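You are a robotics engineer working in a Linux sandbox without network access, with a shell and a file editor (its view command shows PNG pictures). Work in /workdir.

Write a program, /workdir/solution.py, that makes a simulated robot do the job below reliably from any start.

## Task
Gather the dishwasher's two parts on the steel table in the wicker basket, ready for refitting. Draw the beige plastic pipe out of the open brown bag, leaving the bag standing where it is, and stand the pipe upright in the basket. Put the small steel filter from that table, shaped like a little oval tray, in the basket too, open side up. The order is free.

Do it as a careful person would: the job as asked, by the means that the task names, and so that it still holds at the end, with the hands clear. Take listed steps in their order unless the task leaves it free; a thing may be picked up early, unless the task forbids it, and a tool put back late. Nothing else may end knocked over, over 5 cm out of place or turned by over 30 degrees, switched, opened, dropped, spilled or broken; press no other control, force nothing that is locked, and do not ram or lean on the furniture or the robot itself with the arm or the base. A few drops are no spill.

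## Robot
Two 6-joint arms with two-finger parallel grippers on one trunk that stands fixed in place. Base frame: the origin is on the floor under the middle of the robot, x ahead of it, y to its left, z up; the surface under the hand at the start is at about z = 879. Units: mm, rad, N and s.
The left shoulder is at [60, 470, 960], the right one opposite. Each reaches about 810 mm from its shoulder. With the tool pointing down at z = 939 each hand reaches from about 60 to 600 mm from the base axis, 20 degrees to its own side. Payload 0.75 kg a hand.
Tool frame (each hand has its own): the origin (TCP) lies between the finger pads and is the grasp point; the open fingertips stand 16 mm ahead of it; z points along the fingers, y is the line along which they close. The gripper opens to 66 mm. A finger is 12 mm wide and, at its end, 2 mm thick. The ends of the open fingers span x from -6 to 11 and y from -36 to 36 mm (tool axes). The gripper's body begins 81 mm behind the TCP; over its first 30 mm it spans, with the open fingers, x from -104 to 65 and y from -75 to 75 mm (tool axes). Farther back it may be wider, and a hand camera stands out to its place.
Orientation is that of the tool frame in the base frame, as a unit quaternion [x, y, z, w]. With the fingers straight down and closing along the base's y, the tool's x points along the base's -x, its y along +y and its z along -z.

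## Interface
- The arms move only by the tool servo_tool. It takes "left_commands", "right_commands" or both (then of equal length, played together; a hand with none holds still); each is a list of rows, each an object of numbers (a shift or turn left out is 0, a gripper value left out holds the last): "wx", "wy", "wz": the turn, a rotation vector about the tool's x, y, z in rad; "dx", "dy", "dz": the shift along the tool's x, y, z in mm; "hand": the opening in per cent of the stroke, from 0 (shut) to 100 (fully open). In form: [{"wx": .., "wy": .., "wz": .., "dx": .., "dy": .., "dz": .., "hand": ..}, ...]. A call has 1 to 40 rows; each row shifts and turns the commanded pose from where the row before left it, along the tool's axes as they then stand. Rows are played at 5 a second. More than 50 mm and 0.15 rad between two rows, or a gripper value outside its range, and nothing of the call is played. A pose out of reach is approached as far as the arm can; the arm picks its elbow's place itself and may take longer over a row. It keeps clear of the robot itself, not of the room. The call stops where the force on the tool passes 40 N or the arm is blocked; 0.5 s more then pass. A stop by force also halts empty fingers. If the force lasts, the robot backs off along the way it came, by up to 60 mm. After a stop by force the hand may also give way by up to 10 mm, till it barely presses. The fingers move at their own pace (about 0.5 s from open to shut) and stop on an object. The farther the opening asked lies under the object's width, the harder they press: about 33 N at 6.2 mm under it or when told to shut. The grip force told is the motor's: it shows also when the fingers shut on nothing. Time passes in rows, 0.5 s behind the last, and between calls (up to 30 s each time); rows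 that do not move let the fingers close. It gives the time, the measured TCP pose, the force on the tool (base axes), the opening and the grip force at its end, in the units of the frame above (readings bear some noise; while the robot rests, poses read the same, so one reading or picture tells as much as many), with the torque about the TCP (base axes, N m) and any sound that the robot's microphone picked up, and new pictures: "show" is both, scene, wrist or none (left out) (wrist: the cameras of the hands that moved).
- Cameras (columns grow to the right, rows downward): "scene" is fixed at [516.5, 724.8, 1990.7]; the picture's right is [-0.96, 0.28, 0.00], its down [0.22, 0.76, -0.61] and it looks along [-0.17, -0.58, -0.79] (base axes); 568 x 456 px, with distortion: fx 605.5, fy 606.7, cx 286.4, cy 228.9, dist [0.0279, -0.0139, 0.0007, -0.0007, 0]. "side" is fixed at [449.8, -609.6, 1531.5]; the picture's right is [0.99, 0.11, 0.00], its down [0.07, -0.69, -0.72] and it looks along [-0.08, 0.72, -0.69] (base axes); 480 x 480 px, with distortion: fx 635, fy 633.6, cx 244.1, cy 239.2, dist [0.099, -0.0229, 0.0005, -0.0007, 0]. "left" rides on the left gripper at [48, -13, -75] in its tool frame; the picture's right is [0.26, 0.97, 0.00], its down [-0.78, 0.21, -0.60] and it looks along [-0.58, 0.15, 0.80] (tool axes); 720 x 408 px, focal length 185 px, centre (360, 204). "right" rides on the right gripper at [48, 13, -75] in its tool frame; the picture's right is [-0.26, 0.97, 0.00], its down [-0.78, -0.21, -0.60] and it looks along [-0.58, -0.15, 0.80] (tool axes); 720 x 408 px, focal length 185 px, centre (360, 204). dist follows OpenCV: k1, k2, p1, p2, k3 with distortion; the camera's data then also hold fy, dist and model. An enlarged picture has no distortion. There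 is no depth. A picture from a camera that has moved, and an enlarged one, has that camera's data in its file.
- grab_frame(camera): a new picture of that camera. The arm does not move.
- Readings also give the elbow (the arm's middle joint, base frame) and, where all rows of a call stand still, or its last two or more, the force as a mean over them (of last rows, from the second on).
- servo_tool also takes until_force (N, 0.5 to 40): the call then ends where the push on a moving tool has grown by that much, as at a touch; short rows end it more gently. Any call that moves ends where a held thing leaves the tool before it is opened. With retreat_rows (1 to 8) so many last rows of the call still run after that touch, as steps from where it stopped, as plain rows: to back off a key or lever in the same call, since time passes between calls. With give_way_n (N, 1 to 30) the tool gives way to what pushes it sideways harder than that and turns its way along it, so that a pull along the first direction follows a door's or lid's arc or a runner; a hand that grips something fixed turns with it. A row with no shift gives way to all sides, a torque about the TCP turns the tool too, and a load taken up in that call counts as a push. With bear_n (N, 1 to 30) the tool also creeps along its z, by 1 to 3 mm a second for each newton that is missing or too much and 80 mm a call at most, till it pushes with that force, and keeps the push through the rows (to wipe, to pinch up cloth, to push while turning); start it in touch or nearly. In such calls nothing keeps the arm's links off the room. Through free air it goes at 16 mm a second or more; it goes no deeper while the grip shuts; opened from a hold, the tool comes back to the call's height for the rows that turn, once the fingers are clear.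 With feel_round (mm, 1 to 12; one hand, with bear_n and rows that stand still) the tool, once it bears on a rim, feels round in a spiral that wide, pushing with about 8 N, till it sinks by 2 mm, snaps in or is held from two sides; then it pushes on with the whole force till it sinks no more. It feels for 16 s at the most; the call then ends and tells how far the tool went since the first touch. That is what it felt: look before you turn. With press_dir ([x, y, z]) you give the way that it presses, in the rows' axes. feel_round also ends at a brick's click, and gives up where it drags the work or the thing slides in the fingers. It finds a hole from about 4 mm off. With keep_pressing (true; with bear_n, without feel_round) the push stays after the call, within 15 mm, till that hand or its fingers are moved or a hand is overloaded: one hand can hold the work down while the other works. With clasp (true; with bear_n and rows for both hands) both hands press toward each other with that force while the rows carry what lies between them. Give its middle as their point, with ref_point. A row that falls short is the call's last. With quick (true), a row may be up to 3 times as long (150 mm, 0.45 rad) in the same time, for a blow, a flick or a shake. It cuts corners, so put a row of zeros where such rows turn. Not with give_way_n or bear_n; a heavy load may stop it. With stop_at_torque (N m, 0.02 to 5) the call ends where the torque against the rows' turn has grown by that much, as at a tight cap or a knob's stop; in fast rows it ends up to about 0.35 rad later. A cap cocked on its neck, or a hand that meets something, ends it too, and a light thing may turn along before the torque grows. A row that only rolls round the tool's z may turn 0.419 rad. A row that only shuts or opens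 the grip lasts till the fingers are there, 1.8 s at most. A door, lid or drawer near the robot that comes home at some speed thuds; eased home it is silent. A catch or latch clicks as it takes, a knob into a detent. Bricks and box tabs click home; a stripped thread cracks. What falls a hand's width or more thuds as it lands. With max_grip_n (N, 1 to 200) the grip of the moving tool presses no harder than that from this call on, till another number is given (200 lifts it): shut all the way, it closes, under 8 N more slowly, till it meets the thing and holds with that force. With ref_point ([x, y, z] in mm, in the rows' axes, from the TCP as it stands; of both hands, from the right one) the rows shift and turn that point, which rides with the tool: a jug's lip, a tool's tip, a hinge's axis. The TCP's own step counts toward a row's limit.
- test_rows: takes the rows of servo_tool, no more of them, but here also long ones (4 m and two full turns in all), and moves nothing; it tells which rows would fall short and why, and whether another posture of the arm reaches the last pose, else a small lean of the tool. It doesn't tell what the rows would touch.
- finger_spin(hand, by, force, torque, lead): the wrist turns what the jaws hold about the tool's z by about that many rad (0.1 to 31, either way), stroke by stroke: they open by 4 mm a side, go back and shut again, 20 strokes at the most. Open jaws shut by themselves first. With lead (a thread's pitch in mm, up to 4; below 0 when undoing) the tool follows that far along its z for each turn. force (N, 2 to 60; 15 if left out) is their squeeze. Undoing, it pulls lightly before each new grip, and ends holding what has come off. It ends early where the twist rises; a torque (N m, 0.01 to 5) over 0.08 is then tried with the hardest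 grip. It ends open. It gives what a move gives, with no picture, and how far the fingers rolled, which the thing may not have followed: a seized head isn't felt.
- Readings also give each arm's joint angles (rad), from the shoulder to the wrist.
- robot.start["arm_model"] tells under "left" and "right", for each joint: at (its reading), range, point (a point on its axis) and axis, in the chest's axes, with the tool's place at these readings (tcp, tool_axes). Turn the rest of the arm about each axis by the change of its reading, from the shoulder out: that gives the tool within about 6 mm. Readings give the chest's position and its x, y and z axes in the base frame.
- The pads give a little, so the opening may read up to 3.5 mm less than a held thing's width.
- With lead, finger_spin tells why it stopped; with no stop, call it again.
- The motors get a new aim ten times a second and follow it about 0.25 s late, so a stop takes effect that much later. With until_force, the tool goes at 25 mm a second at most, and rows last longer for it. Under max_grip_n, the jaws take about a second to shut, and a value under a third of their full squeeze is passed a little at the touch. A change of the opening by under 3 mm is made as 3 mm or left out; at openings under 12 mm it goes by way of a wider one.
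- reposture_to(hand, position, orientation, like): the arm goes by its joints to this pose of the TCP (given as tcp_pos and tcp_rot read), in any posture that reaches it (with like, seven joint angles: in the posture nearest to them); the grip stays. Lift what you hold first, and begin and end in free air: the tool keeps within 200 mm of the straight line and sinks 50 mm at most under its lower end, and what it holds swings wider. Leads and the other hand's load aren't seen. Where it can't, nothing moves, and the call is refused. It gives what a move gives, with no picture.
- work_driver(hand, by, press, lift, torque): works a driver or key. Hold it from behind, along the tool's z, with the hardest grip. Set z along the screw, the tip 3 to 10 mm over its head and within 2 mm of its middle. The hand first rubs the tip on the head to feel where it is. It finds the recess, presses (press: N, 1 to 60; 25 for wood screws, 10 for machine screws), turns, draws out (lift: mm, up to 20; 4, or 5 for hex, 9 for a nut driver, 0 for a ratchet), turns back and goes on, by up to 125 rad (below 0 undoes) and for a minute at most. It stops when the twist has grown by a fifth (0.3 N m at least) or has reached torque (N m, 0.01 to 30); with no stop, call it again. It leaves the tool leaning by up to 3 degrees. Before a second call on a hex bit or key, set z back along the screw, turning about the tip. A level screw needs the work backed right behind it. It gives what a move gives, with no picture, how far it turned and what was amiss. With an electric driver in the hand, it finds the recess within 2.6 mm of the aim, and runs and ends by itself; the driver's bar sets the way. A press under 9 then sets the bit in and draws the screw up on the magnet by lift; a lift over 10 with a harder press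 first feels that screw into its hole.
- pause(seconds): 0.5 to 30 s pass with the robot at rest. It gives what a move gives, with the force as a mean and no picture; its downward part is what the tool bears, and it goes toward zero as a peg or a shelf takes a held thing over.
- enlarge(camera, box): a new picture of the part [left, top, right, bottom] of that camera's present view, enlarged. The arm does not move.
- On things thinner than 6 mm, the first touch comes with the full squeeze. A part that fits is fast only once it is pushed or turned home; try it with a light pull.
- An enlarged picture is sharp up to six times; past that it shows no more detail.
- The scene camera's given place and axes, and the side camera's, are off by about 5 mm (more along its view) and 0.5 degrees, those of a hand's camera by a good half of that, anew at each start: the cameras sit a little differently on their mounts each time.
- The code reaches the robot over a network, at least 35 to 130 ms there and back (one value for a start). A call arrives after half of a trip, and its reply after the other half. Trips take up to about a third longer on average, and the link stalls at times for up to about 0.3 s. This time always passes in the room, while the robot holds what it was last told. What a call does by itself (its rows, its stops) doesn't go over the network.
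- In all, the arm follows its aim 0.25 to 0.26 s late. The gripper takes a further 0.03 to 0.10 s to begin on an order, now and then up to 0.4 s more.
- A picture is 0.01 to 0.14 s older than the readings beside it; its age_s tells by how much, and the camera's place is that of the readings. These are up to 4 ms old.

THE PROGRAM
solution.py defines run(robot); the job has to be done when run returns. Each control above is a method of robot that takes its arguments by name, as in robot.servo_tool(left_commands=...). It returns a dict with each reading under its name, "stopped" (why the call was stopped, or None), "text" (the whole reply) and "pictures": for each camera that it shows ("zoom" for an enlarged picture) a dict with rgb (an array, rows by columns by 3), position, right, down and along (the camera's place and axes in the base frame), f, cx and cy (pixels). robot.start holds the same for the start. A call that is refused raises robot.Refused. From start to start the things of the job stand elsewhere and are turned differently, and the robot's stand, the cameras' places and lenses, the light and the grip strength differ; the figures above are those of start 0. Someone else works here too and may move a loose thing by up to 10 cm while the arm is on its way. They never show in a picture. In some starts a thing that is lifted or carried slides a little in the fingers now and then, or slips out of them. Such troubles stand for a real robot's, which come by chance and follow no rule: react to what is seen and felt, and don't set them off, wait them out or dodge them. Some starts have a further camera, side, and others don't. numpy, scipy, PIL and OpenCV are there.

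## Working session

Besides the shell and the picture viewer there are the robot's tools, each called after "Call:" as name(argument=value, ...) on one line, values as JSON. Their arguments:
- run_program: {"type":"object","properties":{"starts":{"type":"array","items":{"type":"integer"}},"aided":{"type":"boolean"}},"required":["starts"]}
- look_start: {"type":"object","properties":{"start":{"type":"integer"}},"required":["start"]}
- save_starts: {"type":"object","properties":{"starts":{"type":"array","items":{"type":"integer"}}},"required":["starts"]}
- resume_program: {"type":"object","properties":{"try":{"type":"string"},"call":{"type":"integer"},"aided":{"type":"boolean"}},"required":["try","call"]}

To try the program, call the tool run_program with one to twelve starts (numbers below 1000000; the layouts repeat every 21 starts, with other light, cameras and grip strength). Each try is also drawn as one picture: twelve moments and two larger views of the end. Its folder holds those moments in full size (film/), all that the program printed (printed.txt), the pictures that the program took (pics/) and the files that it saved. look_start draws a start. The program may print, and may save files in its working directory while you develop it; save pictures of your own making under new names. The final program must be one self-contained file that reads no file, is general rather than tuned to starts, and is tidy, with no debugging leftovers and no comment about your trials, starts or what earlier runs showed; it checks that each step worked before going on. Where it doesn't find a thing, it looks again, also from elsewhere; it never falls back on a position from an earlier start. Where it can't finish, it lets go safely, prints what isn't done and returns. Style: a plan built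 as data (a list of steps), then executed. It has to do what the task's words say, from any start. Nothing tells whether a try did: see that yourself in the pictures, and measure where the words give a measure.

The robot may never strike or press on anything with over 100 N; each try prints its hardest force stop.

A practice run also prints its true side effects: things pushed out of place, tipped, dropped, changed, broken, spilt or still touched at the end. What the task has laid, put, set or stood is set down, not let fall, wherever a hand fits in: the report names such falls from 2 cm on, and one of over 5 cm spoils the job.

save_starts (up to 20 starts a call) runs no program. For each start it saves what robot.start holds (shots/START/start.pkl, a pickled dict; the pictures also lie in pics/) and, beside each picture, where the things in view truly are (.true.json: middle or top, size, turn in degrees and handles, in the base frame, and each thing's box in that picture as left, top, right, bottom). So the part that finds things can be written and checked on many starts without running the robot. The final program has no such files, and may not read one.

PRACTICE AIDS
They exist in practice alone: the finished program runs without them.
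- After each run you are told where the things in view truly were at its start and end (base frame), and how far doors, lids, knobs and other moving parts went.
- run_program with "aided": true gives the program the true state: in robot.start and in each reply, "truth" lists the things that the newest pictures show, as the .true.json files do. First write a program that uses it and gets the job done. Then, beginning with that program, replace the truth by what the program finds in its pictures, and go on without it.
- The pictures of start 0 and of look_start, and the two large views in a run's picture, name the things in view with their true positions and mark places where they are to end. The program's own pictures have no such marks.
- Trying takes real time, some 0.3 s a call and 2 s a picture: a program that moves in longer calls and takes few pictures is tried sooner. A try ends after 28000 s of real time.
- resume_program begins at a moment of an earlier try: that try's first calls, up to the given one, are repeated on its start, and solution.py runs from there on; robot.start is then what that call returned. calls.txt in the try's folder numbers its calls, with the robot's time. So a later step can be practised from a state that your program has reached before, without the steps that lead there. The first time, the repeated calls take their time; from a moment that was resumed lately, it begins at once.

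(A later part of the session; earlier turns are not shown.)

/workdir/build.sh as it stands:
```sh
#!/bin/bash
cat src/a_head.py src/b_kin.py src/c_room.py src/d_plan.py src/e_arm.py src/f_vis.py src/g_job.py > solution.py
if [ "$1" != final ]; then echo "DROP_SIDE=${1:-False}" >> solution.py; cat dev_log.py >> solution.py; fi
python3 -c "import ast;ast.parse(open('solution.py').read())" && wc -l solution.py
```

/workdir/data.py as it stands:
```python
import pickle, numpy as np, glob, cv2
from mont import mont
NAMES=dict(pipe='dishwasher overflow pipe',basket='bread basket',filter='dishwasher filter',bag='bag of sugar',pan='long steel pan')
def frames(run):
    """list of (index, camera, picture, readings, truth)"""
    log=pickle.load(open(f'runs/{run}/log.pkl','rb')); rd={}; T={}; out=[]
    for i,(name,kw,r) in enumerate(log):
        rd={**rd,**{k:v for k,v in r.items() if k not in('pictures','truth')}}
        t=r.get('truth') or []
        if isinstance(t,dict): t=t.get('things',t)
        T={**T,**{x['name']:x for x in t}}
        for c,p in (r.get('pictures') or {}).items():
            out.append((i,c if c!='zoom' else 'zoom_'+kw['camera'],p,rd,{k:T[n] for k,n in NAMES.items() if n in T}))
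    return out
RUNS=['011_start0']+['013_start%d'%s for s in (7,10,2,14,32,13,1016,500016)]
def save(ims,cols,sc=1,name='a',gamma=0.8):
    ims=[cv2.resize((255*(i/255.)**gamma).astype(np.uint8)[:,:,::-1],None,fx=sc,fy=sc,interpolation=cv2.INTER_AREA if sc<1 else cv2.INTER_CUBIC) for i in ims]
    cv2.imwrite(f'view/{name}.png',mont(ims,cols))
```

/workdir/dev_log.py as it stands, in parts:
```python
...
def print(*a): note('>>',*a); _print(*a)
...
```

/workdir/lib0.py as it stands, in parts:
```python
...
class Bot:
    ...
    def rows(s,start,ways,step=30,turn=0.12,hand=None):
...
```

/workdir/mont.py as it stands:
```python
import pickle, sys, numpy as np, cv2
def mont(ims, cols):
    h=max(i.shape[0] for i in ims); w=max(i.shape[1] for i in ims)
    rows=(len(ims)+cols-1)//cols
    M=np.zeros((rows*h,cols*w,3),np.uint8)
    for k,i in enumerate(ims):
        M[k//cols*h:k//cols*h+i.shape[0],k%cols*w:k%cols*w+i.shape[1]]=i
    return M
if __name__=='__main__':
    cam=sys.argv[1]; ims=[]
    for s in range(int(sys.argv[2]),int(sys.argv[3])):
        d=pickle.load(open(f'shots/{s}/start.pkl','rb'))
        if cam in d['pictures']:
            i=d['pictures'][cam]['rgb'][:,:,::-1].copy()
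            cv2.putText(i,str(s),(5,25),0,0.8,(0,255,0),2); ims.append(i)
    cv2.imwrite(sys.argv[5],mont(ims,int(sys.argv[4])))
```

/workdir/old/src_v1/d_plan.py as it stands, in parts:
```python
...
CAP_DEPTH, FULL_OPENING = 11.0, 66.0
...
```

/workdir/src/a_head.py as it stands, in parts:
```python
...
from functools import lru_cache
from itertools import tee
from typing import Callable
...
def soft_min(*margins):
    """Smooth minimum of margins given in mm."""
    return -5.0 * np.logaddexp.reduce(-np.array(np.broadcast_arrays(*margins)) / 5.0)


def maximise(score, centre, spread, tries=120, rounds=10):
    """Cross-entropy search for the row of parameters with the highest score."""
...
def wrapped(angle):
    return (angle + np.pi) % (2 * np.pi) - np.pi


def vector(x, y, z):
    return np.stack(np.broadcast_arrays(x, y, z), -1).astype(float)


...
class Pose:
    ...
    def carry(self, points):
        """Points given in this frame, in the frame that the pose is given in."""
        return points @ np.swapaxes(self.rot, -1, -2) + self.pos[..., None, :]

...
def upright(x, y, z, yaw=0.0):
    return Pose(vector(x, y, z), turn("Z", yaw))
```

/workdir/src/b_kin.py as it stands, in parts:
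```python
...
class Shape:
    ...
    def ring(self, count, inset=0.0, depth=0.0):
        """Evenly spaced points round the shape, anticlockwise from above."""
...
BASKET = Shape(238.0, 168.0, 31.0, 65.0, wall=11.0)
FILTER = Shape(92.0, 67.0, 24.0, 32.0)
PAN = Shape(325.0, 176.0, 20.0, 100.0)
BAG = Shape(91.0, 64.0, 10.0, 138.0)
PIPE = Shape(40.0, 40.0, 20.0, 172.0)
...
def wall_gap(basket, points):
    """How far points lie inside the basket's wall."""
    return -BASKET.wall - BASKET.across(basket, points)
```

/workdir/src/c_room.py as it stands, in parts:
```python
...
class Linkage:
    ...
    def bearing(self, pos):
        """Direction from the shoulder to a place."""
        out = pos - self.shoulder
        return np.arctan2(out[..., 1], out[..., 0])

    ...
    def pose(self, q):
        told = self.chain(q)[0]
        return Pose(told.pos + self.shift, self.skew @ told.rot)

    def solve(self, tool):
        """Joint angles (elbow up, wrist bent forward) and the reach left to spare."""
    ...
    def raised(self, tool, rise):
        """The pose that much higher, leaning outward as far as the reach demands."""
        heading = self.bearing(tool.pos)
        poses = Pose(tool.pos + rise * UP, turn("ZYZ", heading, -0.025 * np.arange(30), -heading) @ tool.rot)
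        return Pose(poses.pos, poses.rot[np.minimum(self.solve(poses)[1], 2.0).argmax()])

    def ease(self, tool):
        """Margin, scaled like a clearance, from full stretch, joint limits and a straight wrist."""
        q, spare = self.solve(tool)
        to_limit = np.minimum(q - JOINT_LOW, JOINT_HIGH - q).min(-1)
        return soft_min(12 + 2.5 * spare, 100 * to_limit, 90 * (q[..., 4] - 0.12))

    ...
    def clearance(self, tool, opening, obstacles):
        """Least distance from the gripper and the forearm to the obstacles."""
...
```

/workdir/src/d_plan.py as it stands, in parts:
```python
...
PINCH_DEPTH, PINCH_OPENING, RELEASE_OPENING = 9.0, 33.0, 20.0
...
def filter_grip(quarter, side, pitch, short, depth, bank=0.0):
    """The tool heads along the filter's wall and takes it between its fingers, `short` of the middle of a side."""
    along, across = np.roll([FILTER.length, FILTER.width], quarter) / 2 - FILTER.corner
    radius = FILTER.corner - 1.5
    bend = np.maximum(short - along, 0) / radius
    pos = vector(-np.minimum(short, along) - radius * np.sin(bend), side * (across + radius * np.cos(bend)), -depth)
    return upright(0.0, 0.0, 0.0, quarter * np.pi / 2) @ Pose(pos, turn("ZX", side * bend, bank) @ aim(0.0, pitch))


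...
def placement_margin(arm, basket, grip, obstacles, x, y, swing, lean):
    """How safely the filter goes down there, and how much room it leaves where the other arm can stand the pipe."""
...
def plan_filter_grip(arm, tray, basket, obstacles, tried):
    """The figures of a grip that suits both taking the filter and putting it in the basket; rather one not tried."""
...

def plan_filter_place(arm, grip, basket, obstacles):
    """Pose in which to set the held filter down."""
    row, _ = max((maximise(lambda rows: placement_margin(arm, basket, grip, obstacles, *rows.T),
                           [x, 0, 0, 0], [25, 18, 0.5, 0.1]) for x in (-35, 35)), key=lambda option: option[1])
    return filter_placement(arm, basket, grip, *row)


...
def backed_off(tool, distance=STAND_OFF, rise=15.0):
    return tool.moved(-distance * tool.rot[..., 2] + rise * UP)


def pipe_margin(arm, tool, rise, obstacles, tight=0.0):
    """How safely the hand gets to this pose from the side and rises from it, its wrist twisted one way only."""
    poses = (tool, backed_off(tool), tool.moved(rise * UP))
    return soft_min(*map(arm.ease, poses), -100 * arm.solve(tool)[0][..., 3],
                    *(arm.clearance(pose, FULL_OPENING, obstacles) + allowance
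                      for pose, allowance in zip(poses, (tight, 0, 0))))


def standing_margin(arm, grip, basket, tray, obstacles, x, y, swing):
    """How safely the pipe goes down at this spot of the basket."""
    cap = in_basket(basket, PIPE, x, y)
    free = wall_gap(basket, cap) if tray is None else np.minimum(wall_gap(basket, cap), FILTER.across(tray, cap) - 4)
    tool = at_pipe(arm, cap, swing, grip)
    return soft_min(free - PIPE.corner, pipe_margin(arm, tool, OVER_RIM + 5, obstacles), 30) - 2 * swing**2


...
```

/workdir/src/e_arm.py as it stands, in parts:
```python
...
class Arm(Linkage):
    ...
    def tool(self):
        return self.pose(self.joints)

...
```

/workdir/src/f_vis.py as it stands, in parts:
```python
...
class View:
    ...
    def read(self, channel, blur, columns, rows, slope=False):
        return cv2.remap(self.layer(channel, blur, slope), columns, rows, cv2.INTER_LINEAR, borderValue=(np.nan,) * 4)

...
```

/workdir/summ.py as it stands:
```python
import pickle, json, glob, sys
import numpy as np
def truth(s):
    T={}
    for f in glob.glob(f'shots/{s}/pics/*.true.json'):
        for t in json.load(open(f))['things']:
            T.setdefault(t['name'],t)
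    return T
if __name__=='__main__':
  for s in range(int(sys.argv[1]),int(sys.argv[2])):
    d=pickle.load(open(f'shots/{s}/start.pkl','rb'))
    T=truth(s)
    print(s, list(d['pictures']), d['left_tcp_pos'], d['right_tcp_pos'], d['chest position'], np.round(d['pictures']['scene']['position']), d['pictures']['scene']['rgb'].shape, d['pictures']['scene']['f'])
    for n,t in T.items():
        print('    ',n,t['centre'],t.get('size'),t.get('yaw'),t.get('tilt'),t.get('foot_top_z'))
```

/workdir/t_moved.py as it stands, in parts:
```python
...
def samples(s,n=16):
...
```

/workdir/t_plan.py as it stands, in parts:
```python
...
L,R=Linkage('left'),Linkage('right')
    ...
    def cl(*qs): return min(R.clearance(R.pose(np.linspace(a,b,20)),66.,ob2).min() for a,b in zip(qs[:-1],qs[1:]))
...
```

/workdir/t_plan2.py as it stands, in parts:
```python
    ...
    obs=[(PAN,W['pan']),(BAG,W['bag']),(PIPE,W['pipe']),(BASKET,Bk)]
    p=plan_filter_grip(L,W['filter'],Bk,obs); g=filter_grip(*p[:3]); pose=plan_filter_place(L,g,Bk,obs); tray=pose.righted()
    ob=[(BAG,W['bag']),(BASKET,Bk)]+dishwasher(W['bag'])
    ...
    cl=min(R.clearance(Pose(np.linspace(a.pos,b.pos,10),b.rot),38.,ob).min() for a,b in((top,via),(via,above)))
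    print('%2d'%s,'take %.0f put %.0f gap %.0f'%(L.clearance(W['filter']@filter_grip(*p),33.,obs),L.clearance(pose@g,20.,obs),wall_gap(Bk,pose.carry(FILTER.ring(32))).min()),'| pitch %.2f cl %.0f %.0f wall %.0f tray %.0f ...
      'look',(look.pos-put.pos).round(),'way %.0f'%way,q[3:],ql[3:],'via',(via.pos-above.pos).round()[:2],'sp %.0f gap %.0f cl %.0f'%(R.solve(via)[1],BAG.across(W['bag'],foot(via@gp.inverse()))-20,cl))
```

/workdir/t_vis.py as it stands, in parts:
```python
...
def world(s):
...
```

```bash
cd /workdir && grep -n "def filter_grip\|def plan_filter_grip\|walls_tried" src/*.py && sed -n '/def touch_down/,/def set_fingers/p' src/e_arm.py && python3 - <<'EOF'
import pickle,glob,numpy as np
from data import NAMES
for r in sorted(glob.glob('runs/019*')+glob.glob('runs/020*')):
    log=pickle.load(open(r+'/log.pkl','rb'))
    if any(kw and 'bear_n' in kw and rep['stopped'] for n,kw,rep in log):
        print(r)
        for i,(n,kw,rep) in enumerate(log):
            if kw and 'bear_n' in kw and 'left_commands' in kw:
                t=rep.get('truth') or []
                if isinstance(t,dict): t=t.get('things',t)
                f=[x for x in t if x['name']==NAMES['filter']]
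                print('  ',i,log[i-1][2].get('left_tcp_pos'),rep['left_tcp_pos'],rep['left_wrist_force'],f and (f[0]['foot_top_z'],f[0]['tilt']),(rep['stopped'] or '')[:260])
EOF
```

```text
src/d_plan.py:8:def filter_grip(quarter, side, pitch, short, depth, bank=0.0):
src/d_plan.py:37:def plan_filter_grip(arm, tray, basket, obstacles, tried):
src/g_job.py:19:        self.walls_tried = []
src/g_job.py:215:                                          self.walls_tried)
src/g_job.py:224:        self.walls_tried.append(self.pinch[:2])
    def touch_down(self, lowest):
        """Sink, pressing lightly, until the load rests on something; False if nothing is met above that height."""
        for _ in range(10):
            height = self.tool.pos[2]
            reply = self.robot.servo_tool(**{self.hand + "_commands": [{"dx": 0.0}] * 12}, bear_n=2.0,
                                          press_dir=(-UP @ self.tool.rot).tolist())
            self.take_in(reply, steered=False)
            if self.tool.pos[2] > height - 5 and not reply["stopped"]:
                return True
            if self.tool.pos[2] < lowest:
                break
        return False

    def set_fingers(self, opening, force=None):
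runs/020_start2104
   28 [570.8, 26.4, 955.8] [570.6, 26.2, 922.8] [-23.6, 20.8, -6.4] ([884.0, 933.0], 9) stopped in row 7 (left hand): the force on the tool passed its limit at 40 N (the readings are from after the stop); the commanded pose is now the measured one
   29 [570.6, 26.2, 922.8] [573.1, 23.2, 909.6] [19.7, -15.8, 9.2] ([883.0, 915.0], 0) 
   30 [573.1, 23.2, 909.6] [572.9, 23.4, 909.7] [-9.5, 7.7, 0.9] ([883.0, 915.0], 0) 
runs/020_start2106
   43 [565.9, -27.4, 956.8] [566.2, -28.2, 915.2] [14.3, -13.3, 3.7] ([882.0, 934.0], 10) stopped in row 12 (left hand): the force on the tool passed its limit at 40 N (the readings are from after the stop); the commanded pose is now the measured one
   44 [566.2, -28.2, 915.2] [567.0, -30.4, 907.1] [17.8, -16.4, 7.1] ([883.0, 919.0], 4) 
   45 [567.0, -30.4, 907.1] [567.5, -30.3, 906.5] [14.1, -13.4, 6.4] ([883.0, 918.0], 3) 
runs/020_start2111
   28 [465.2, -24.4, 960.2] [465.2, -23.0, 912.3] [-13.9, 18.0, -6.5] ([882.0, 925.0], 7) stopped in row 12 (left hand): the force on the tool passed its limit at 40 N (the readings are from after the stop); the commanded pose is now the measured one
   29 [465.2, -23.0, 912.3] [466.1, -24.6, 908.5] [6.5, -10.1, 7.6] ([883.0, 919.0], 4) 
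```

```bash
cd /workdir && sed -i "s/p=plan_filter_grip(L,W\['filter'\],Bk,obs); g=filter_grip(\*p\[:3\])/p=plan_filter_grip(L,W['filter'],Bk,obs,[]); dt=time.time()-t; g=filter_grip(*p[:-1])/" t_plan2.py && cat > t_plan4.py <<'EOF'
from t_moved import *
def one(W,t):
    Bk=W['basket']; obs=[(PAN,W['pan']),(BAG,W['bag']),(PIPE,W['pipe']),(BASKET,Bk)]
    t0=time.time(); p=plan_filter_grip(L,t,Bk,obs,[]); dt=time.time()-t0
    g=filter_grip(*p[:-1]); pose=plan_filter_place(L,g,Bk,obs); tool=t@filter_grip(*p)
    above=L.raised(backed_off(tool,60.,0.),80)
    way=min(L.clearance(L.raised(tool,r),33.,obs) for r in (64,37,20,10))
    lean=np.arccos(np.clip(above.rot[:,2]@tool.rot[:,2],-1,1))
    return '%s %s take %.0f way %.0f above %.0f lean %.2f spare %.0f | put %.0f gap %.0f tilt %.2f t%.1f'%(t.pos[:2].round(),np.array(p),L.clearance(tool,33.,obs),way,L.clearance(above,66.,obs),lean,L.solve(tool)[1],L.clearance(pose@g,20.,obs),wall_gap(Bk,pose.carry(FILTER.ring(32))).min(),pose.tilt,dt)
def job(s):
    W=world(s); return '%2d '%s+one(W,W['filter'])
def job2(i):
    W,T=samples(2); T=T+[upright(737.,221.,911.,W['filter'].yaw)]; return one(W,T[i])
if __name__=='__main__':
    with mp.Pool(2) as P:
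        print('\n'.join(P.map(job,range(21)))); print('\n'.join(P.map(job2,range(17))))
EOF
OMP_NUM_THREADS=1 python3 t_plan4.py
```

```text
 0 [505. 196.] [ 0.   -1.    1.58  0.    9.   -0.01] take 39 way 41 above 91 lean 0.00 spare 73 | put 28 gap 25 tilt 0.01 t2.1
 1 [434. 189.] [ 1.   -1.    1.68  0.    9.   -0.01] take 26 way 26 above 93 lean 0.00 spare 146 | put 30 gap 28 tilt 0.15 t3.5
 2 [674. 256.] [ 0.   -1.    0.94 21.99  9.    0.03] take 9 way 10 above 68 lean 0.00 spare 78 | put 21 gap 26 tilt 0.11 t3.2
 3 [530. 206.] [ 3.   -1.    1.16  0.    9.   -0.  ] take 37 way 37 above 95 lean 0.00 spare 127 | put 23 gap 28 tilt 0.08 t2.2
 4 [491. 276.] [ 2.   -1.    1.22  0.    9.   -0.  ] take 38 way 44 above 111 lean 0.00 spare 95 | put 22 gap 26 tilt 0.09 t3.6
 5 [339. 187.] [ 0.   -1.    1.27  0.    9.    0.  ] take 48 way 49 above 99 lean 0.00 spare 220 | put 28 gap 26 tilt 0.03 t3.0
 6 [564. 184.] [ 2.    1.    0.99  0.    9.   -0.01] take 28 way 33 above 103 lean 0.00 spare 74 | put 10 gap 17 tilt 0.09 t2.8
 7 [549. 251.] [ 0.   -1.    1.04  0.    9.    0.05] take 13 way 16 above 76 lean 0.00 spare 155 | put 10 gap 22 tilt 0.20 t3.0
 8 [542. 244.] [ 0.   -1.    1.36  0.    9.    0.02] take 30 way 31 above 88 lean 0.00 spare 99 | put 28 gap 26 tilt 0.06 t3.6
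 9 [472. 289.] [ 0.   -1.    1.28  0.    9.    0.02] take 31 way 33 above 90 lean 0.00 spare 193 | put 27 gap 26 tilt 0.06 t3.5
10 [461. 225.] [ 2.   -1.    0.93  0.    9.    0.01] take 34 way 34 above 85 lean 0.00 spare 231 | put 1 gap 13 tilt 0.02 t3.0
11 [521. 197.] [ 2.   -1.    1.3   0.    9.   -0.05] take 25 way 26 above 87 lean 0.00 spare 75 | put 28 gap 25 tilt 0.10 t1.6
12 [328. 300.] [ 0.   -1.    1.31  0.    9.    0.01] take 37 way 37 above 90 lean 0.00 spare 304 | put 28 gap 25 tilt 0.05 t2.3
13 [513. 162.] [0.   1.   1.15 0.   9.   0.01] take 38 way 44 above 101 lean 0.00 spare 126 | put 19 gap 26 tilt 0.07 t2.3
14 [553. 151.] [ 2.   -1.    1.18  0.    9.    0.03] take 13 way 15 above 76 lean 0.00 spare 81 | put 5 gap 24 tilt 0.24 t2.5
15 [617. 260.] [ 0.   -1.    1.24  0.    9.   -0.  ] take 54 way 57 above 105 lean 0.00 spare 63 | put 26 gap 26 tilt 0.04 t2.3
16 [500. 256.] [ 0.   -1.    1.36  0.    9.   -0.03] take 30 way 30 above 85 lean 0.00 spare 100 | put 28 gap 25 tilt 0.09 t2.3
17 [370. 220.] [ 2.   -1.    1.23  0.    9.   -0.01] take 49 way 51 above 105 lean 0.00 spare 254 | put 24 gap 26 tilt 0.08 t3.6
18 [485. 232.] [0.   1.   1.25 0.   9.   0.03] take 27 way 29 above 75 lean 0.00 spare 137 | put 29 gap 28 tilt 0.22 t2.3
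19 [408. 258.] [ 0.   -1.    1.26  0.    9.    0.01] take 48 way 48 above 108 lean 0.00 spare 238 | put 27 gap 26 tilt 0.04 t1.5
20 [410. 250.] [ 1.   -1.    1.22  0.    9.   -0.  ] take 41 way 49 above 100 lean 0.00 spare 196 | put 26 gap 28 tilt 0.06 t1.6
[756. 239.] [ 0.   -1.    0.73  3.18  9.    0.03] take -4 way -4 above 63 lean 0.00 spare 14 | put 21 gap 27 tilt 0.25 t2.7
[743. 200.] [ 0.    1.    0.83  0.    7.14 -0.04] take 2 way 2 above 60 lean 0.00 spare 1 | put 13 gap 20 tilt 0.10 t3.3
[591. 271.] [ 0.   -1.    1.31  0.    9.    0.12] take 14 way 15 above 74 lean 0.00 spare 64 | put 22 gap 26 tilt 0.21 t3.5
[595. 248.] [ 0.   -1.    0.94  0.    9.   -0.02] take 19 way 19 above 75 lean 0.00 spare 125 | put 21 gap 26 tilt 0.13 t3.5
[737. 205.] [0.   1.   0.87 0.   9.   0.01] take -0 way -1 above 61 lean 0.00 spare 1 | put 12 gap 18 tilt 0.08 t3.5
[614. 247.] [ 0.   -1.    0.95  9.98  9.   -0.01] take 17 way 17 above 74 lean 0.00 spare 116 | put 21 gap 26 tilt 0.12 t3.4
[747. 201.] [ 0.    1.    0.81  0.    9.   -0.06] take 0 way -1 above 56 lean 0.00 spare -0 | put 12 gap 19 tilt 0.12 t3.4
[765. 267.] [ 0.   -1.    0.8   2.68  9.    0.04] take -0 way -0 above 59 lean 0.00 spare 4 | put 22 gap 27 tilt 0.22 t3.4
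[593. 262.] [ 0.   -1.    1.23  0.    9.    0.08] take 19 way 19 above 77 lean 0.00 spare 75 | put 21 gap 26 tilt 0.14 t3.4
[577. 254.] [ 0.   -1.    1.19  0.    9.    0.01] take 21 way 22 above 80 lean 0.00 spare 94 | put 20 gap 26 tilt 0.11 t2.8
[734. 243.] [ 0.   -1.    0.89  0.    9.    0.04] take -3 way -3 above 67 lean 0.00 spare 6 | put 20 gap 26 tilt 0.15 t3.2
[737. 273.] [ 0.   -1.    0.97  0.    9.    0.07] take 1 way 1 above 63 lean 0.05 spare 1 | put 20 gap 26 tilt 0.11 t2.3
[754. 217.] [ 0.   -1.    0.76  3.53  9.    0.01] take -4 way -4 above 64 lean 0.00 spare 4 | put 22 gap 27 tilt 0.24 t3.3
[739. 261.] [ 0.   -1.    0.93  0.    9.   -0.02] take 5 way 5 above 64 lean 0.02 spare 3 | put 21 gap 26 tilt 0.14 t3.6
[765. 262.] [ 0.   -1.    0.8   0.    9.   -0.07] take 1 way -1 above 55 lean 0.00 spare 0 | put 21 gap 26 tilt 0.22 t3.5
[746. 248.] [ 0.   -1.    1.04 28.42  9.    0.04] take 8 way 9 above 72 lean 0.07 spare -2 | put 21 gap 29 tilt 0.06 t3.4
[737. 221.] [ 0.   -1.    0.86  0.    9.    0.02] take -4 way -5 above 67 lean 0.00 spare 1 | put 21 gap 26 tilt 0.18 t3.5
```

```bash
cd /workdir && cat > t_opt.py <<'EOF'
from t_moved import *
W,T=samples(2); T=T+[upright(737.,221.,911.,W['filter'].yaw)]
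obs=[(PAN,W['pan']),(BASKET,W['basket'])]
print('basket',W['basket'].pos,np.degrees(W['basket'].yaw),'pan',W['pan'].pos,'filter yaw',np.degrees(W['filter'].yaw))
for i in (0,1,4,7,10,12,16):
    t=T[i]; out=[]
    for quarter in range(4):
        sw=wrapped(t.yaw+quarter*np.pi/2-L.bearing(t.pos))
        for side in (-1,1) if abs(sw)<2 else ():
            P,S,D,B=[a.ravel() for a in np.meshgrid(np.arange(.55,1.3,.04),np.arange(0,49,4.),[4.,9.],[-.15,0,.15])]
            tool=t@filter_grip(quarter,side,P,S,D,B); cl=L.clearance(tool,33.,obs); v=soft_min(L.ease(tool),cl-3)-4*(B/.15)**2-.5*(9-D)
            k=v.argmax(); out.append((round(v[k],1),quarter,side,round(sw,2),P[k].round(2),S[k],D[k],B[k],cl[k].round()))
    print(t.pos[:2].round(),[tuple(map(float,o)) for o in sorted(out)[::-1][:2]])
EOF
python3 t_opt.py
mkdir -p /tmp/o && cd /tmp/o && ln -sfn /workdir/old/src_ctx6_start src && ln -sfn /workdir/shots shots && cp /workdir/{t_plan.py,summ.py,data.py} . && cat > t.py <<'EOF'
from t_plan import *
for s in (6,7,10,13,14,2):
    W=world(s); Bk=W['basket']
    obs=[(PAN,W['pan']),(BAG,W['bag']),(PIPE,W['pipe']),(BASKET,Bk)]
    p=plan_filter_grip(L,W['filter'],Bk,obs); g=filter_grip(*p[:3]); pose=plan_filter_place(L,g,Bk,obs)
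    print(s,np.array(p),'take %.0f put %.0f gap %.0f'%(L.clearance(W['filter']@filter_grip(*p),33.,obs),L.clearance(pose@g,20.,obs),wall_gap(Bk,pose.carry(FILTER.ring(32))).min()),pose.tilt,Bk.pos,np.degrees(Bk.yaw))
EOF
python3 t.py
```

```text
basket [599.  80. 944.] -158.0 pan [550. 418. 979.] filter yaw -15.000000000000002
[756. 239.] [(6.8, 0.0, -1.0, 0.06, 0.87, 36.0, 9.0, 0.0, 11.0), (0.0, 0.0, 1.0, 0.06, 0.67, 40.0, 9.0, -0.15, 7.0)]
[743. 200.] [(1.2, 0.0, 1.0, 0.11, 0.95, 24.0, 9.0, 0.0, 5.0), (-2.4, 3.0, 1.0, -1.46, 0.59, 40.0, 9.0, 0.0, 1.0)]
[737. 205.] [(1.8, 0.0, 1.0, 0.11, 0.95, 28.0, 9.0, 0.0, 5.0), (-0.3, 3.0, 1.0, -1.46, 0.63, 40.0, 9.0, 0.0, 3.0)]
[765. 267.] [(-1.2, 1.0, -1.0, 1.59, 0.55, 48.0, 9.0, 0.0, 2.0), (-2.3, 0.0, -1.0, 0.02, 0.99, 32.0, 4.0, 0.15, 9.0)]
[734. 243.] [(6.7, 0.0, -1.0, 0.06, 0.99, 40.0, 9.0, 0.15, 14.0), (-0.5, 0.0, 1.0, 0.06, 0.91, 44.0, 9.0, -0.15, 7.0)]
[754. 217.] [(1.6, 3.0, 1.0, -1.48, 0.59, 44.0, 9.0, 0.0, 5.0), (0.5, 0.0, 1.0, 0.09, 0.87, 36.0, 9.0, -0.15, 8.0)]
[737. 221.] [(1.2, 3.0, 1.0, -1.48, 0.71, 40.0, 9.0, 0.15, 9.0), (-0.6, 0.0, 1.0, 0.09, 0.91, 32.0, 9.0, 0.0, 2.0)]
6 [ 2.    1.    0.99 -0.  ] take 28 put 9 gap 16 0.0886335268970373 [585.  -4. 944.] 171.0
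7 [ 0.   -1.    1.03  0.06] take 13 put 9 gap 24 0.2036197021271897 [651.  57. 944.] -165.0
10 [ 2.   -1.    0.92  0.01] take 34 put 1 gap 13 0.012387402301757248 [680.  88. 944.] -140.0
13 [ 0.    1.    1.16 -0.01] take 40 put 19 gap 26 0.07583423076585903 [520.  16. 944.] 180.0
14 [ 2.   -1.    1.07  0.08] take 11 put 11 gap 20 0.21333580915457392 [565. -40. 944.] -180.0
2 [ 0.   -1.    0.72 -0.06] take 4 put 21 gap 27 0.2648374287140265 [599.  80. 944.] -158.0
```

```bash
cd /workdir && python3 - <<'EOF'
p='src/d_plan.py'; s=open(p).read()
s=s.replace('def filter_grip(quarter, side, pitch, short, depth, bank=0.0):','def filter_grip(quarter, side, short, pitch, bank=0.0):')
s=s.replace('''    pos = vector(-np.minimum(short, along) - radius * np.sin(bend), side * (across + radius * np.cos(bend)), -depth)
''','''    pos = vector(-min(short, along) - radius * np.sin(bend), side * (across + radius * np.cos(bend)), -PINCH_DEPTH)
''').replace('bend = np.maximum(short - along, 0) / radius','bend = max(short - along, 0) / radius')
a=s.index('def plan_filter_grip('); b=s.index('def plan_filter_place(')
s=s[:a]+'''def plan_filter_grip(arm, tray, basket, obstacles, tried):
    """The figures of a grip that suits both taking the filter and putting it in the basket.

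    The middle of a long side that has not been tried yet is preferred; where room is scarce, a nearer spot may do.
    """
    options = []
    for short in (0.0, 20.0, 37.0):
        for quarter, side in product(range(4), (-1, 1)):
            def score(rows):
                pitch, bank = rows[:, :2].T
                tool = tray @ filter_grip(quarter, side, short, pitch, bank)
                take = soft_min(arm.ease(tool), arm.clearance(tool, PINCH_OPENING, obstacles) - 3)
                put = placement_margin(arm, basket, filter_grip(quarter, side, short, pitch), obstacles, *rows[:, 2:].T)
                return soft_min(take, put, 100 * (pitch - 0.55), 24) - 3 * (pitch - 1.35)**2 - 4 * (bank / 0.15)**2
            swing = wrapped(tray.yaw + quarter * np.pi / 2 - arm.bearing(tray.pos))
            if abs(swing) < 2.0:
                row, value = maximise(score, [1.1, 0, 0, 0, 0, 0], [0.25, 0.08, 30, 15, 0.4, 0.1], rounds=12)
                value -= 3 * (quarter % 2) + swing**2 + 0.07 * short + 3 * tried.count((quarter, side))
                options.append((value, quarter, side, short, *row[:2]))
        if max(options)[0] > 5:
            break
    return max(options)[1:]


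'''+s[b:]
open(p,'w').write(s)
p='src/a_head.py'; s=open(p).read()
s=s.replace('from itertools import tee','from itertools import product, tee')
open(p,'w').write(s)
EOF
./build.sh; OMP_NUM_THREADS=1 python3 t_plan4.py
```

```text
1425 solution.py
 0 [505. 196.] [ 0.   -1.    0.    1.57 -0.01] take 40 way 42 above 90 lean 0.00 spare 76 | put 28 gap 25 tilt 0.01 t1.7
 1 [434. 189.] [ 1.   -1.    0.    1.67 -0.02] take 25 way 25 above 93 lean 0.00 spare 144 | put 30 gap 27 tilt 0.14 t2.2
 2 [674. 256.] [ 0.   -1.   37.    1.37  0.04] take 19 way 20 above 78 lean 0.17 spare 9 | put 14 gap 17 tilt 0.07 t6.2
 3 [530. 206.] [ 3.   -1.    0.    1.16  0.  ] take 37 way 37 above 96 lean 0.00 spare 128 | put 23 gap 28 tilt 0.08 t1.3
 4 [491. 276.] [ 2.   -1.    0.    1.22 -0.02] take 40 way 46 above 112 lean 0.00 spare 97 | put 22 gap 26 tilt 0.10 t1.6
 5 [339. 187.] [ 0.   -1.    0.    1.27  0.  ] take 48 way 49 above 99 lean 0.00 spare 218 | put 28 gap 25 tilt 0.04 t1.5
 6 [564. 184.] [ 2.    1.    0.    0.99 -0.  ] take 28 way 32 above 102 lean 0.00 spare 74 | put 9 gap 16 tilt 0.09 t5.9
 7 [549. 251.] [ 0.   -1.    0.    1.03  0.06] take 13 way 15 above 76 lean 0.00 spare 156 | put 9 gap 24 tilt 0.20 t6.5
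 8 [542. 244.] [ 0.   -1.    0.    1.36  0.02] take 31 way 32 above 89 lean 0.00 spare 98 | put 29 gap 26 tilt 0.13 t2.2
 9 [472. 289.] [ 0.   -1.    0.    1.31  0.01] take 32 way 33 above 91 lean 0.00 spare 188 | put 27 gap 26 tilt 0.06 t2.0
10 [461. 225.] [ 2.   -1.    0.    0.92  0.01] take 34 way 34 above 84 lean 0.00 spare 233 | put 1 gap 13 tilt 0.01 t4.7
11 [521. 197.] [ 2.   -1.    0.    1.3  -0.05] take 25 way 26 above 86 lean 0.00 spare 75 | put 28 gap 26 tilt 0.08 t1.0
12 [328. 300.] [ 0.   -1.    0.    1.33  0.01] take 37 way 37 above 90 lean 0.00 spare 300 | put 28 gap 26 tilt 0.06 t1.7
13 [513. 162.] [ 0.    1.    0.    1.16 -0.01] take 40 way 46 above 102 lean 0.00 spare 125 | put 19 gap 26 tilt 0.08 t1.6
14 [553. 151.] [ 2.   -1.    0.    1.07  0.08] take 11 way 13 above 74 lean 0.00 spare 103 | put 11 gap 20 tilt 0.21 t4.9
15 [617. 260.] [ 0.   -1.    0.    1.26 -0.  ] take 56 way 59 above 106 lean 0.00 spare 59 | put 27 gap 26 tilt 0.08 t1.4
16 [500. 256.] [ 0.   -1.    0.    1.37 -0.03] take 30 way 30 above 85 lean 0.00 spare 98 | put 29 gap 26 tilt 0.10 t1.3
17 [370. 220.] [ 2.   -1.    0.    1.23 -0.  ] take 49 way 51 above 105 lean 0.00 spare 254 | put 24 gap 26 tilt 0.09 t2.2
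18 [485. 232.] [0.   1.   0.   1.24 0.02] take 27 way 29 above 75 lean 0.00 spare 139 | put 29 gap 28 tilt 0.23 t2.2
19 [408. 258.] [ 0.   -1.    0.    1.27 -0.  ] take 49 way 49 above 108 lean 0.00 spare 236 | put 28 gap 26 tilt 0.05 t1.4
20 [410. 250.] [ 1.   -1.    0.    1.22 -0.01] take 41 way 49 above 100 lean 0.00 spare 196 | put 26 gap 28 tilt 0.06 t1.4
[756. 239.] [ 0.   -1.   37.    0.88  0.05] take 12 way 14 above 60 lean 0.00 spare 5 | put 23 gap 29 tilt 0.17 t7.4
[743. 200.] [ 0.    1.   20.    0.94  0.02] take 3 way 2 above 64 lean 0.02 spare 2 | put 12 gap 18 tilt 0.04 t6.3
[591. 271.] [ 0.   -1.    0.    1.31  0.11] take 13 way 14 above 73 lean 0.00 spare 64 | put 22 gap 26 tilt 0.21 t1.7
[595. 248.] [ 0.   -1.    0.    0.95 -0.02] take 19 way 19 above 75 lean 0.00 spare 123 | put 21 gap 26 tilt 0.12 t2.2
[737. 205.] [0.   1.   0.   0.87 0.01] take -0 way -1 above 60 lean 0.00 spare 2 | put 12 gap 18 tilt 0.09 t5.3
[614. 247.] [ 0.   -1.    0.    0.84 -0.04] take 15 way 15 above 67 lean 0.00 spare 125 | put 21 gap 27 tilt 0.19 t1.5
[747. 201.] [ 0.    1.    0.    0.81 -0.06] take -0 way -1 above 56 lean 0.00 spare 1 | put 12 gap 19 tilt 0.12 t4.5
[765. 267.] [ 0.   -1.    0.    0.78  0.03] take -1 way -0 above 57 lean 0.00 spare 5 | put 22 gap 27 tilt 0.24 t4.5
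[593. 262.] [ 0.   -1.    0.    1.23  0.07] take 19 way 19 above 77 lean 0.00 spare 75 | put 21 gap 26 tilt 0.14 t1.5
[577. 254.] [ 0.   -1.    0.    1.17  0.02] take 22 way 23 above 80 lean 0.00 spare 97 | put 20 gap 26 tilt 0.09 t2.1
[734. 243.] [ 0.   -1.   37.    1.    0.01] take 9 way 10 above 68 lean 0.07 spare 5 | put 21 gap 32 tilt 0.08 t6.5
[737. 273.] [ 0.   -1.   37.    1.15  0.14] take 7 way 6 above 62 lean 0.10 spare 3 | put 18 gap 32 tilt 0.05 t5.4
[754. 217.] [ 0.   -1.   37.    0.69 -0.09] take 1 way 3 above 41 lean 0.00 spare 14 | put 22 gap 26 tilt 0.26 t5.1
[739. 261.] [ 0.   -1.    0.    0.93 -0.02] take 5 way 5 above 65 lean 0.00 spare 3 | put 21 gap 26 tilt 0.14 t4.4
[765. 262.] [ 0.   -1.   37.    0.97  0.18] take 10 way 9 above 63 lean 0.05 spare 2 | put 21 gap 32 tilt 0.10 t4.4
[746. 248.] [ 0.   -1.   37.    1.    0.09] take 12 way 14 above 69 lean 0.05 spare 4 | put 20 gap 32 tilt 0.08 t4.5
[737. 221.] [ 0.    1.   37.    0.94 -0.07] take 5 way 6 above 61 lean 0.07 spare 3 | put 11 gap 22 tilt 0.19 t4.8
```

```bash
cd /workdir && python3 - <<'EOF'
p='src/d_plan.py'; s=open(p).read()
a=s.index('    return soft_min(*map(arm.ease, poses)'); b=s.index('def standing_margin')
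s=s[:a]+'''    gripping = np.minimum(*(arm.clearance(tool, opening, obstacles) for opening in (FULL_OPENING, PIPE.width)))
    return soft_min(*map(arm.ease, poses), -100 * arm.solve(tool)[0][..., 3], gripping + tight,
                    *(arm.clearance(pose, FULL_OPENING, obstacles) for pose in poses[1:]))


'''+s[b:]
open(p,'w').write(s)
EOF
./build.sh; sed -i "s/R.clearance(tool,66.,ob),R.clearance(put/R.clearance(tool,40.,ob),R.clearance(put/" t_plan2.py; python3 t_plan2.py | cut -c1-110
```

```text
1425 solution.py
 0 take 40 put 28 gap 25 | pitch 0.15 cl 8 37 wall 33 tray 34 spare 208 172 look [-64. -38.  56.] way 74 [-1.7
 1 take 25 put 30 gap 27 | pitch 0.33 cl 11 42 wall 22 tray 22 spare 98 117 look [-65. -29.  69.] way 80 [-1.2
 2 take 19 put 14 gap 17 | pitch 0.23 cl 8 68 wall 21 tray 21 spare 6 34 look [-70. -24.  62.] way 64 [-1.48  
 3 take 37 put 23 gap 28 | pitch 0.33 cl 11 66 wall 26 tray 26 spare 13 41 look [-66. -28.  69.] way 62 [-1.25
 4 take 40 put 22 gap 26 | pitch 0.33 cl 11 29 wall 22 tray 22 spare 25 15 look [-71.  -6.  69.] way 79 [-1.25
 5 take 48 put 28 gap 25 | pitch 0.33 cl 11 63 wall 32 tray 33 spare 66 13 look [-63. -33.  69.] way 70 [-1.24
 6 take 28 put 9 gap 16 | pitch 0.21 cl 8 44 wall 16 tray 16 spare 43 43 look [-68. -28.  61.] way 86 [-1.42  
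 7 take 13 put 9 gap 24 | pitch 0.04 cl 5 49 wall 22 tray 22 spare 5 30 look [-72. -21.  48.] way 74 [-2.22  0
 8 take 31 put 29 gap 26 | pitch 0.17 cl 8 41 wall 32 tray 32 spare 137 34 look [-74.   1.  58.] way 80 [-1.72
 9 take 32 put 27 gap 26 | pitch 0.34 cl 11 72 wall 22 tray 22 spare 12 38 look [-65. -30.  70.] way 70 [-1.23
10 take 34 put 1 gap 13 | pitch 0.02 cl 4 28 wall 16 tray 22 spare 58 5 look [-65. -37.  47.] way 57 [-2.15  0
11 take 25 put 28 gap 26 | pitch 0.34 cl 11 47 wall 32 tray 32 spare 33 133 look [-66. -27.  70.] way 92 [-1.2
12 take 37 put 28 gap 26 | pitch 0.33 cl 11 33 wall 33 tray 33 spare 54 15 look [-62. -36.  69.] way 66 [-1.29
13 take 40 put 19 gap 26 | pitch 0.17 cl 7 45 wall 22 tray 22 spare 131 77 look [-68. -30.  58.] way 66 [-1.78
14 take 11 put 11 gap 20 | pitch 0.24 cl 9 57 wall 24 tray 24 spare 56 127 look [-70. -22.  62.] way 88 [-1.37
15 take 56 put 27 gap 26 | pitch 0.33 cl 11 71 wall 25 tray 25 spare 13 58 look [-66. -27.  69.] way 75 [-1.25
16 take 30 put 29 gap 26 | pitch 0.34 cl 11 54 wall 32 tray 32 spare 65 74 look [-65. -30.  70.] way 85 [-1.26
17 take 49 put 24 gap 26 | pitch 0.33 cl 11 34 wall 22 tray 22 spare 31 22 look [-68. -21.  69.] way 73 [-1.25
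18 take 27 put 29 gap 28 | pitch 0.41 cl 10 30 wall 37 tray 37 spare 77 14 look [-63. -29.  75.] way 59 [-1.18
19 take 49 put 28 gap 26 | pitch 0.33 cl 11 51 wall 32 tray 32 spare 15 80 look [-67. -25.  69.] way 90 [-1.24
20 take 41 put 26 gap 28 | pitch 0.33 cl 11 52 wall 27 tray 27 spare 28 44 look [-65. -30.  69.] way 82 [-1.25
```

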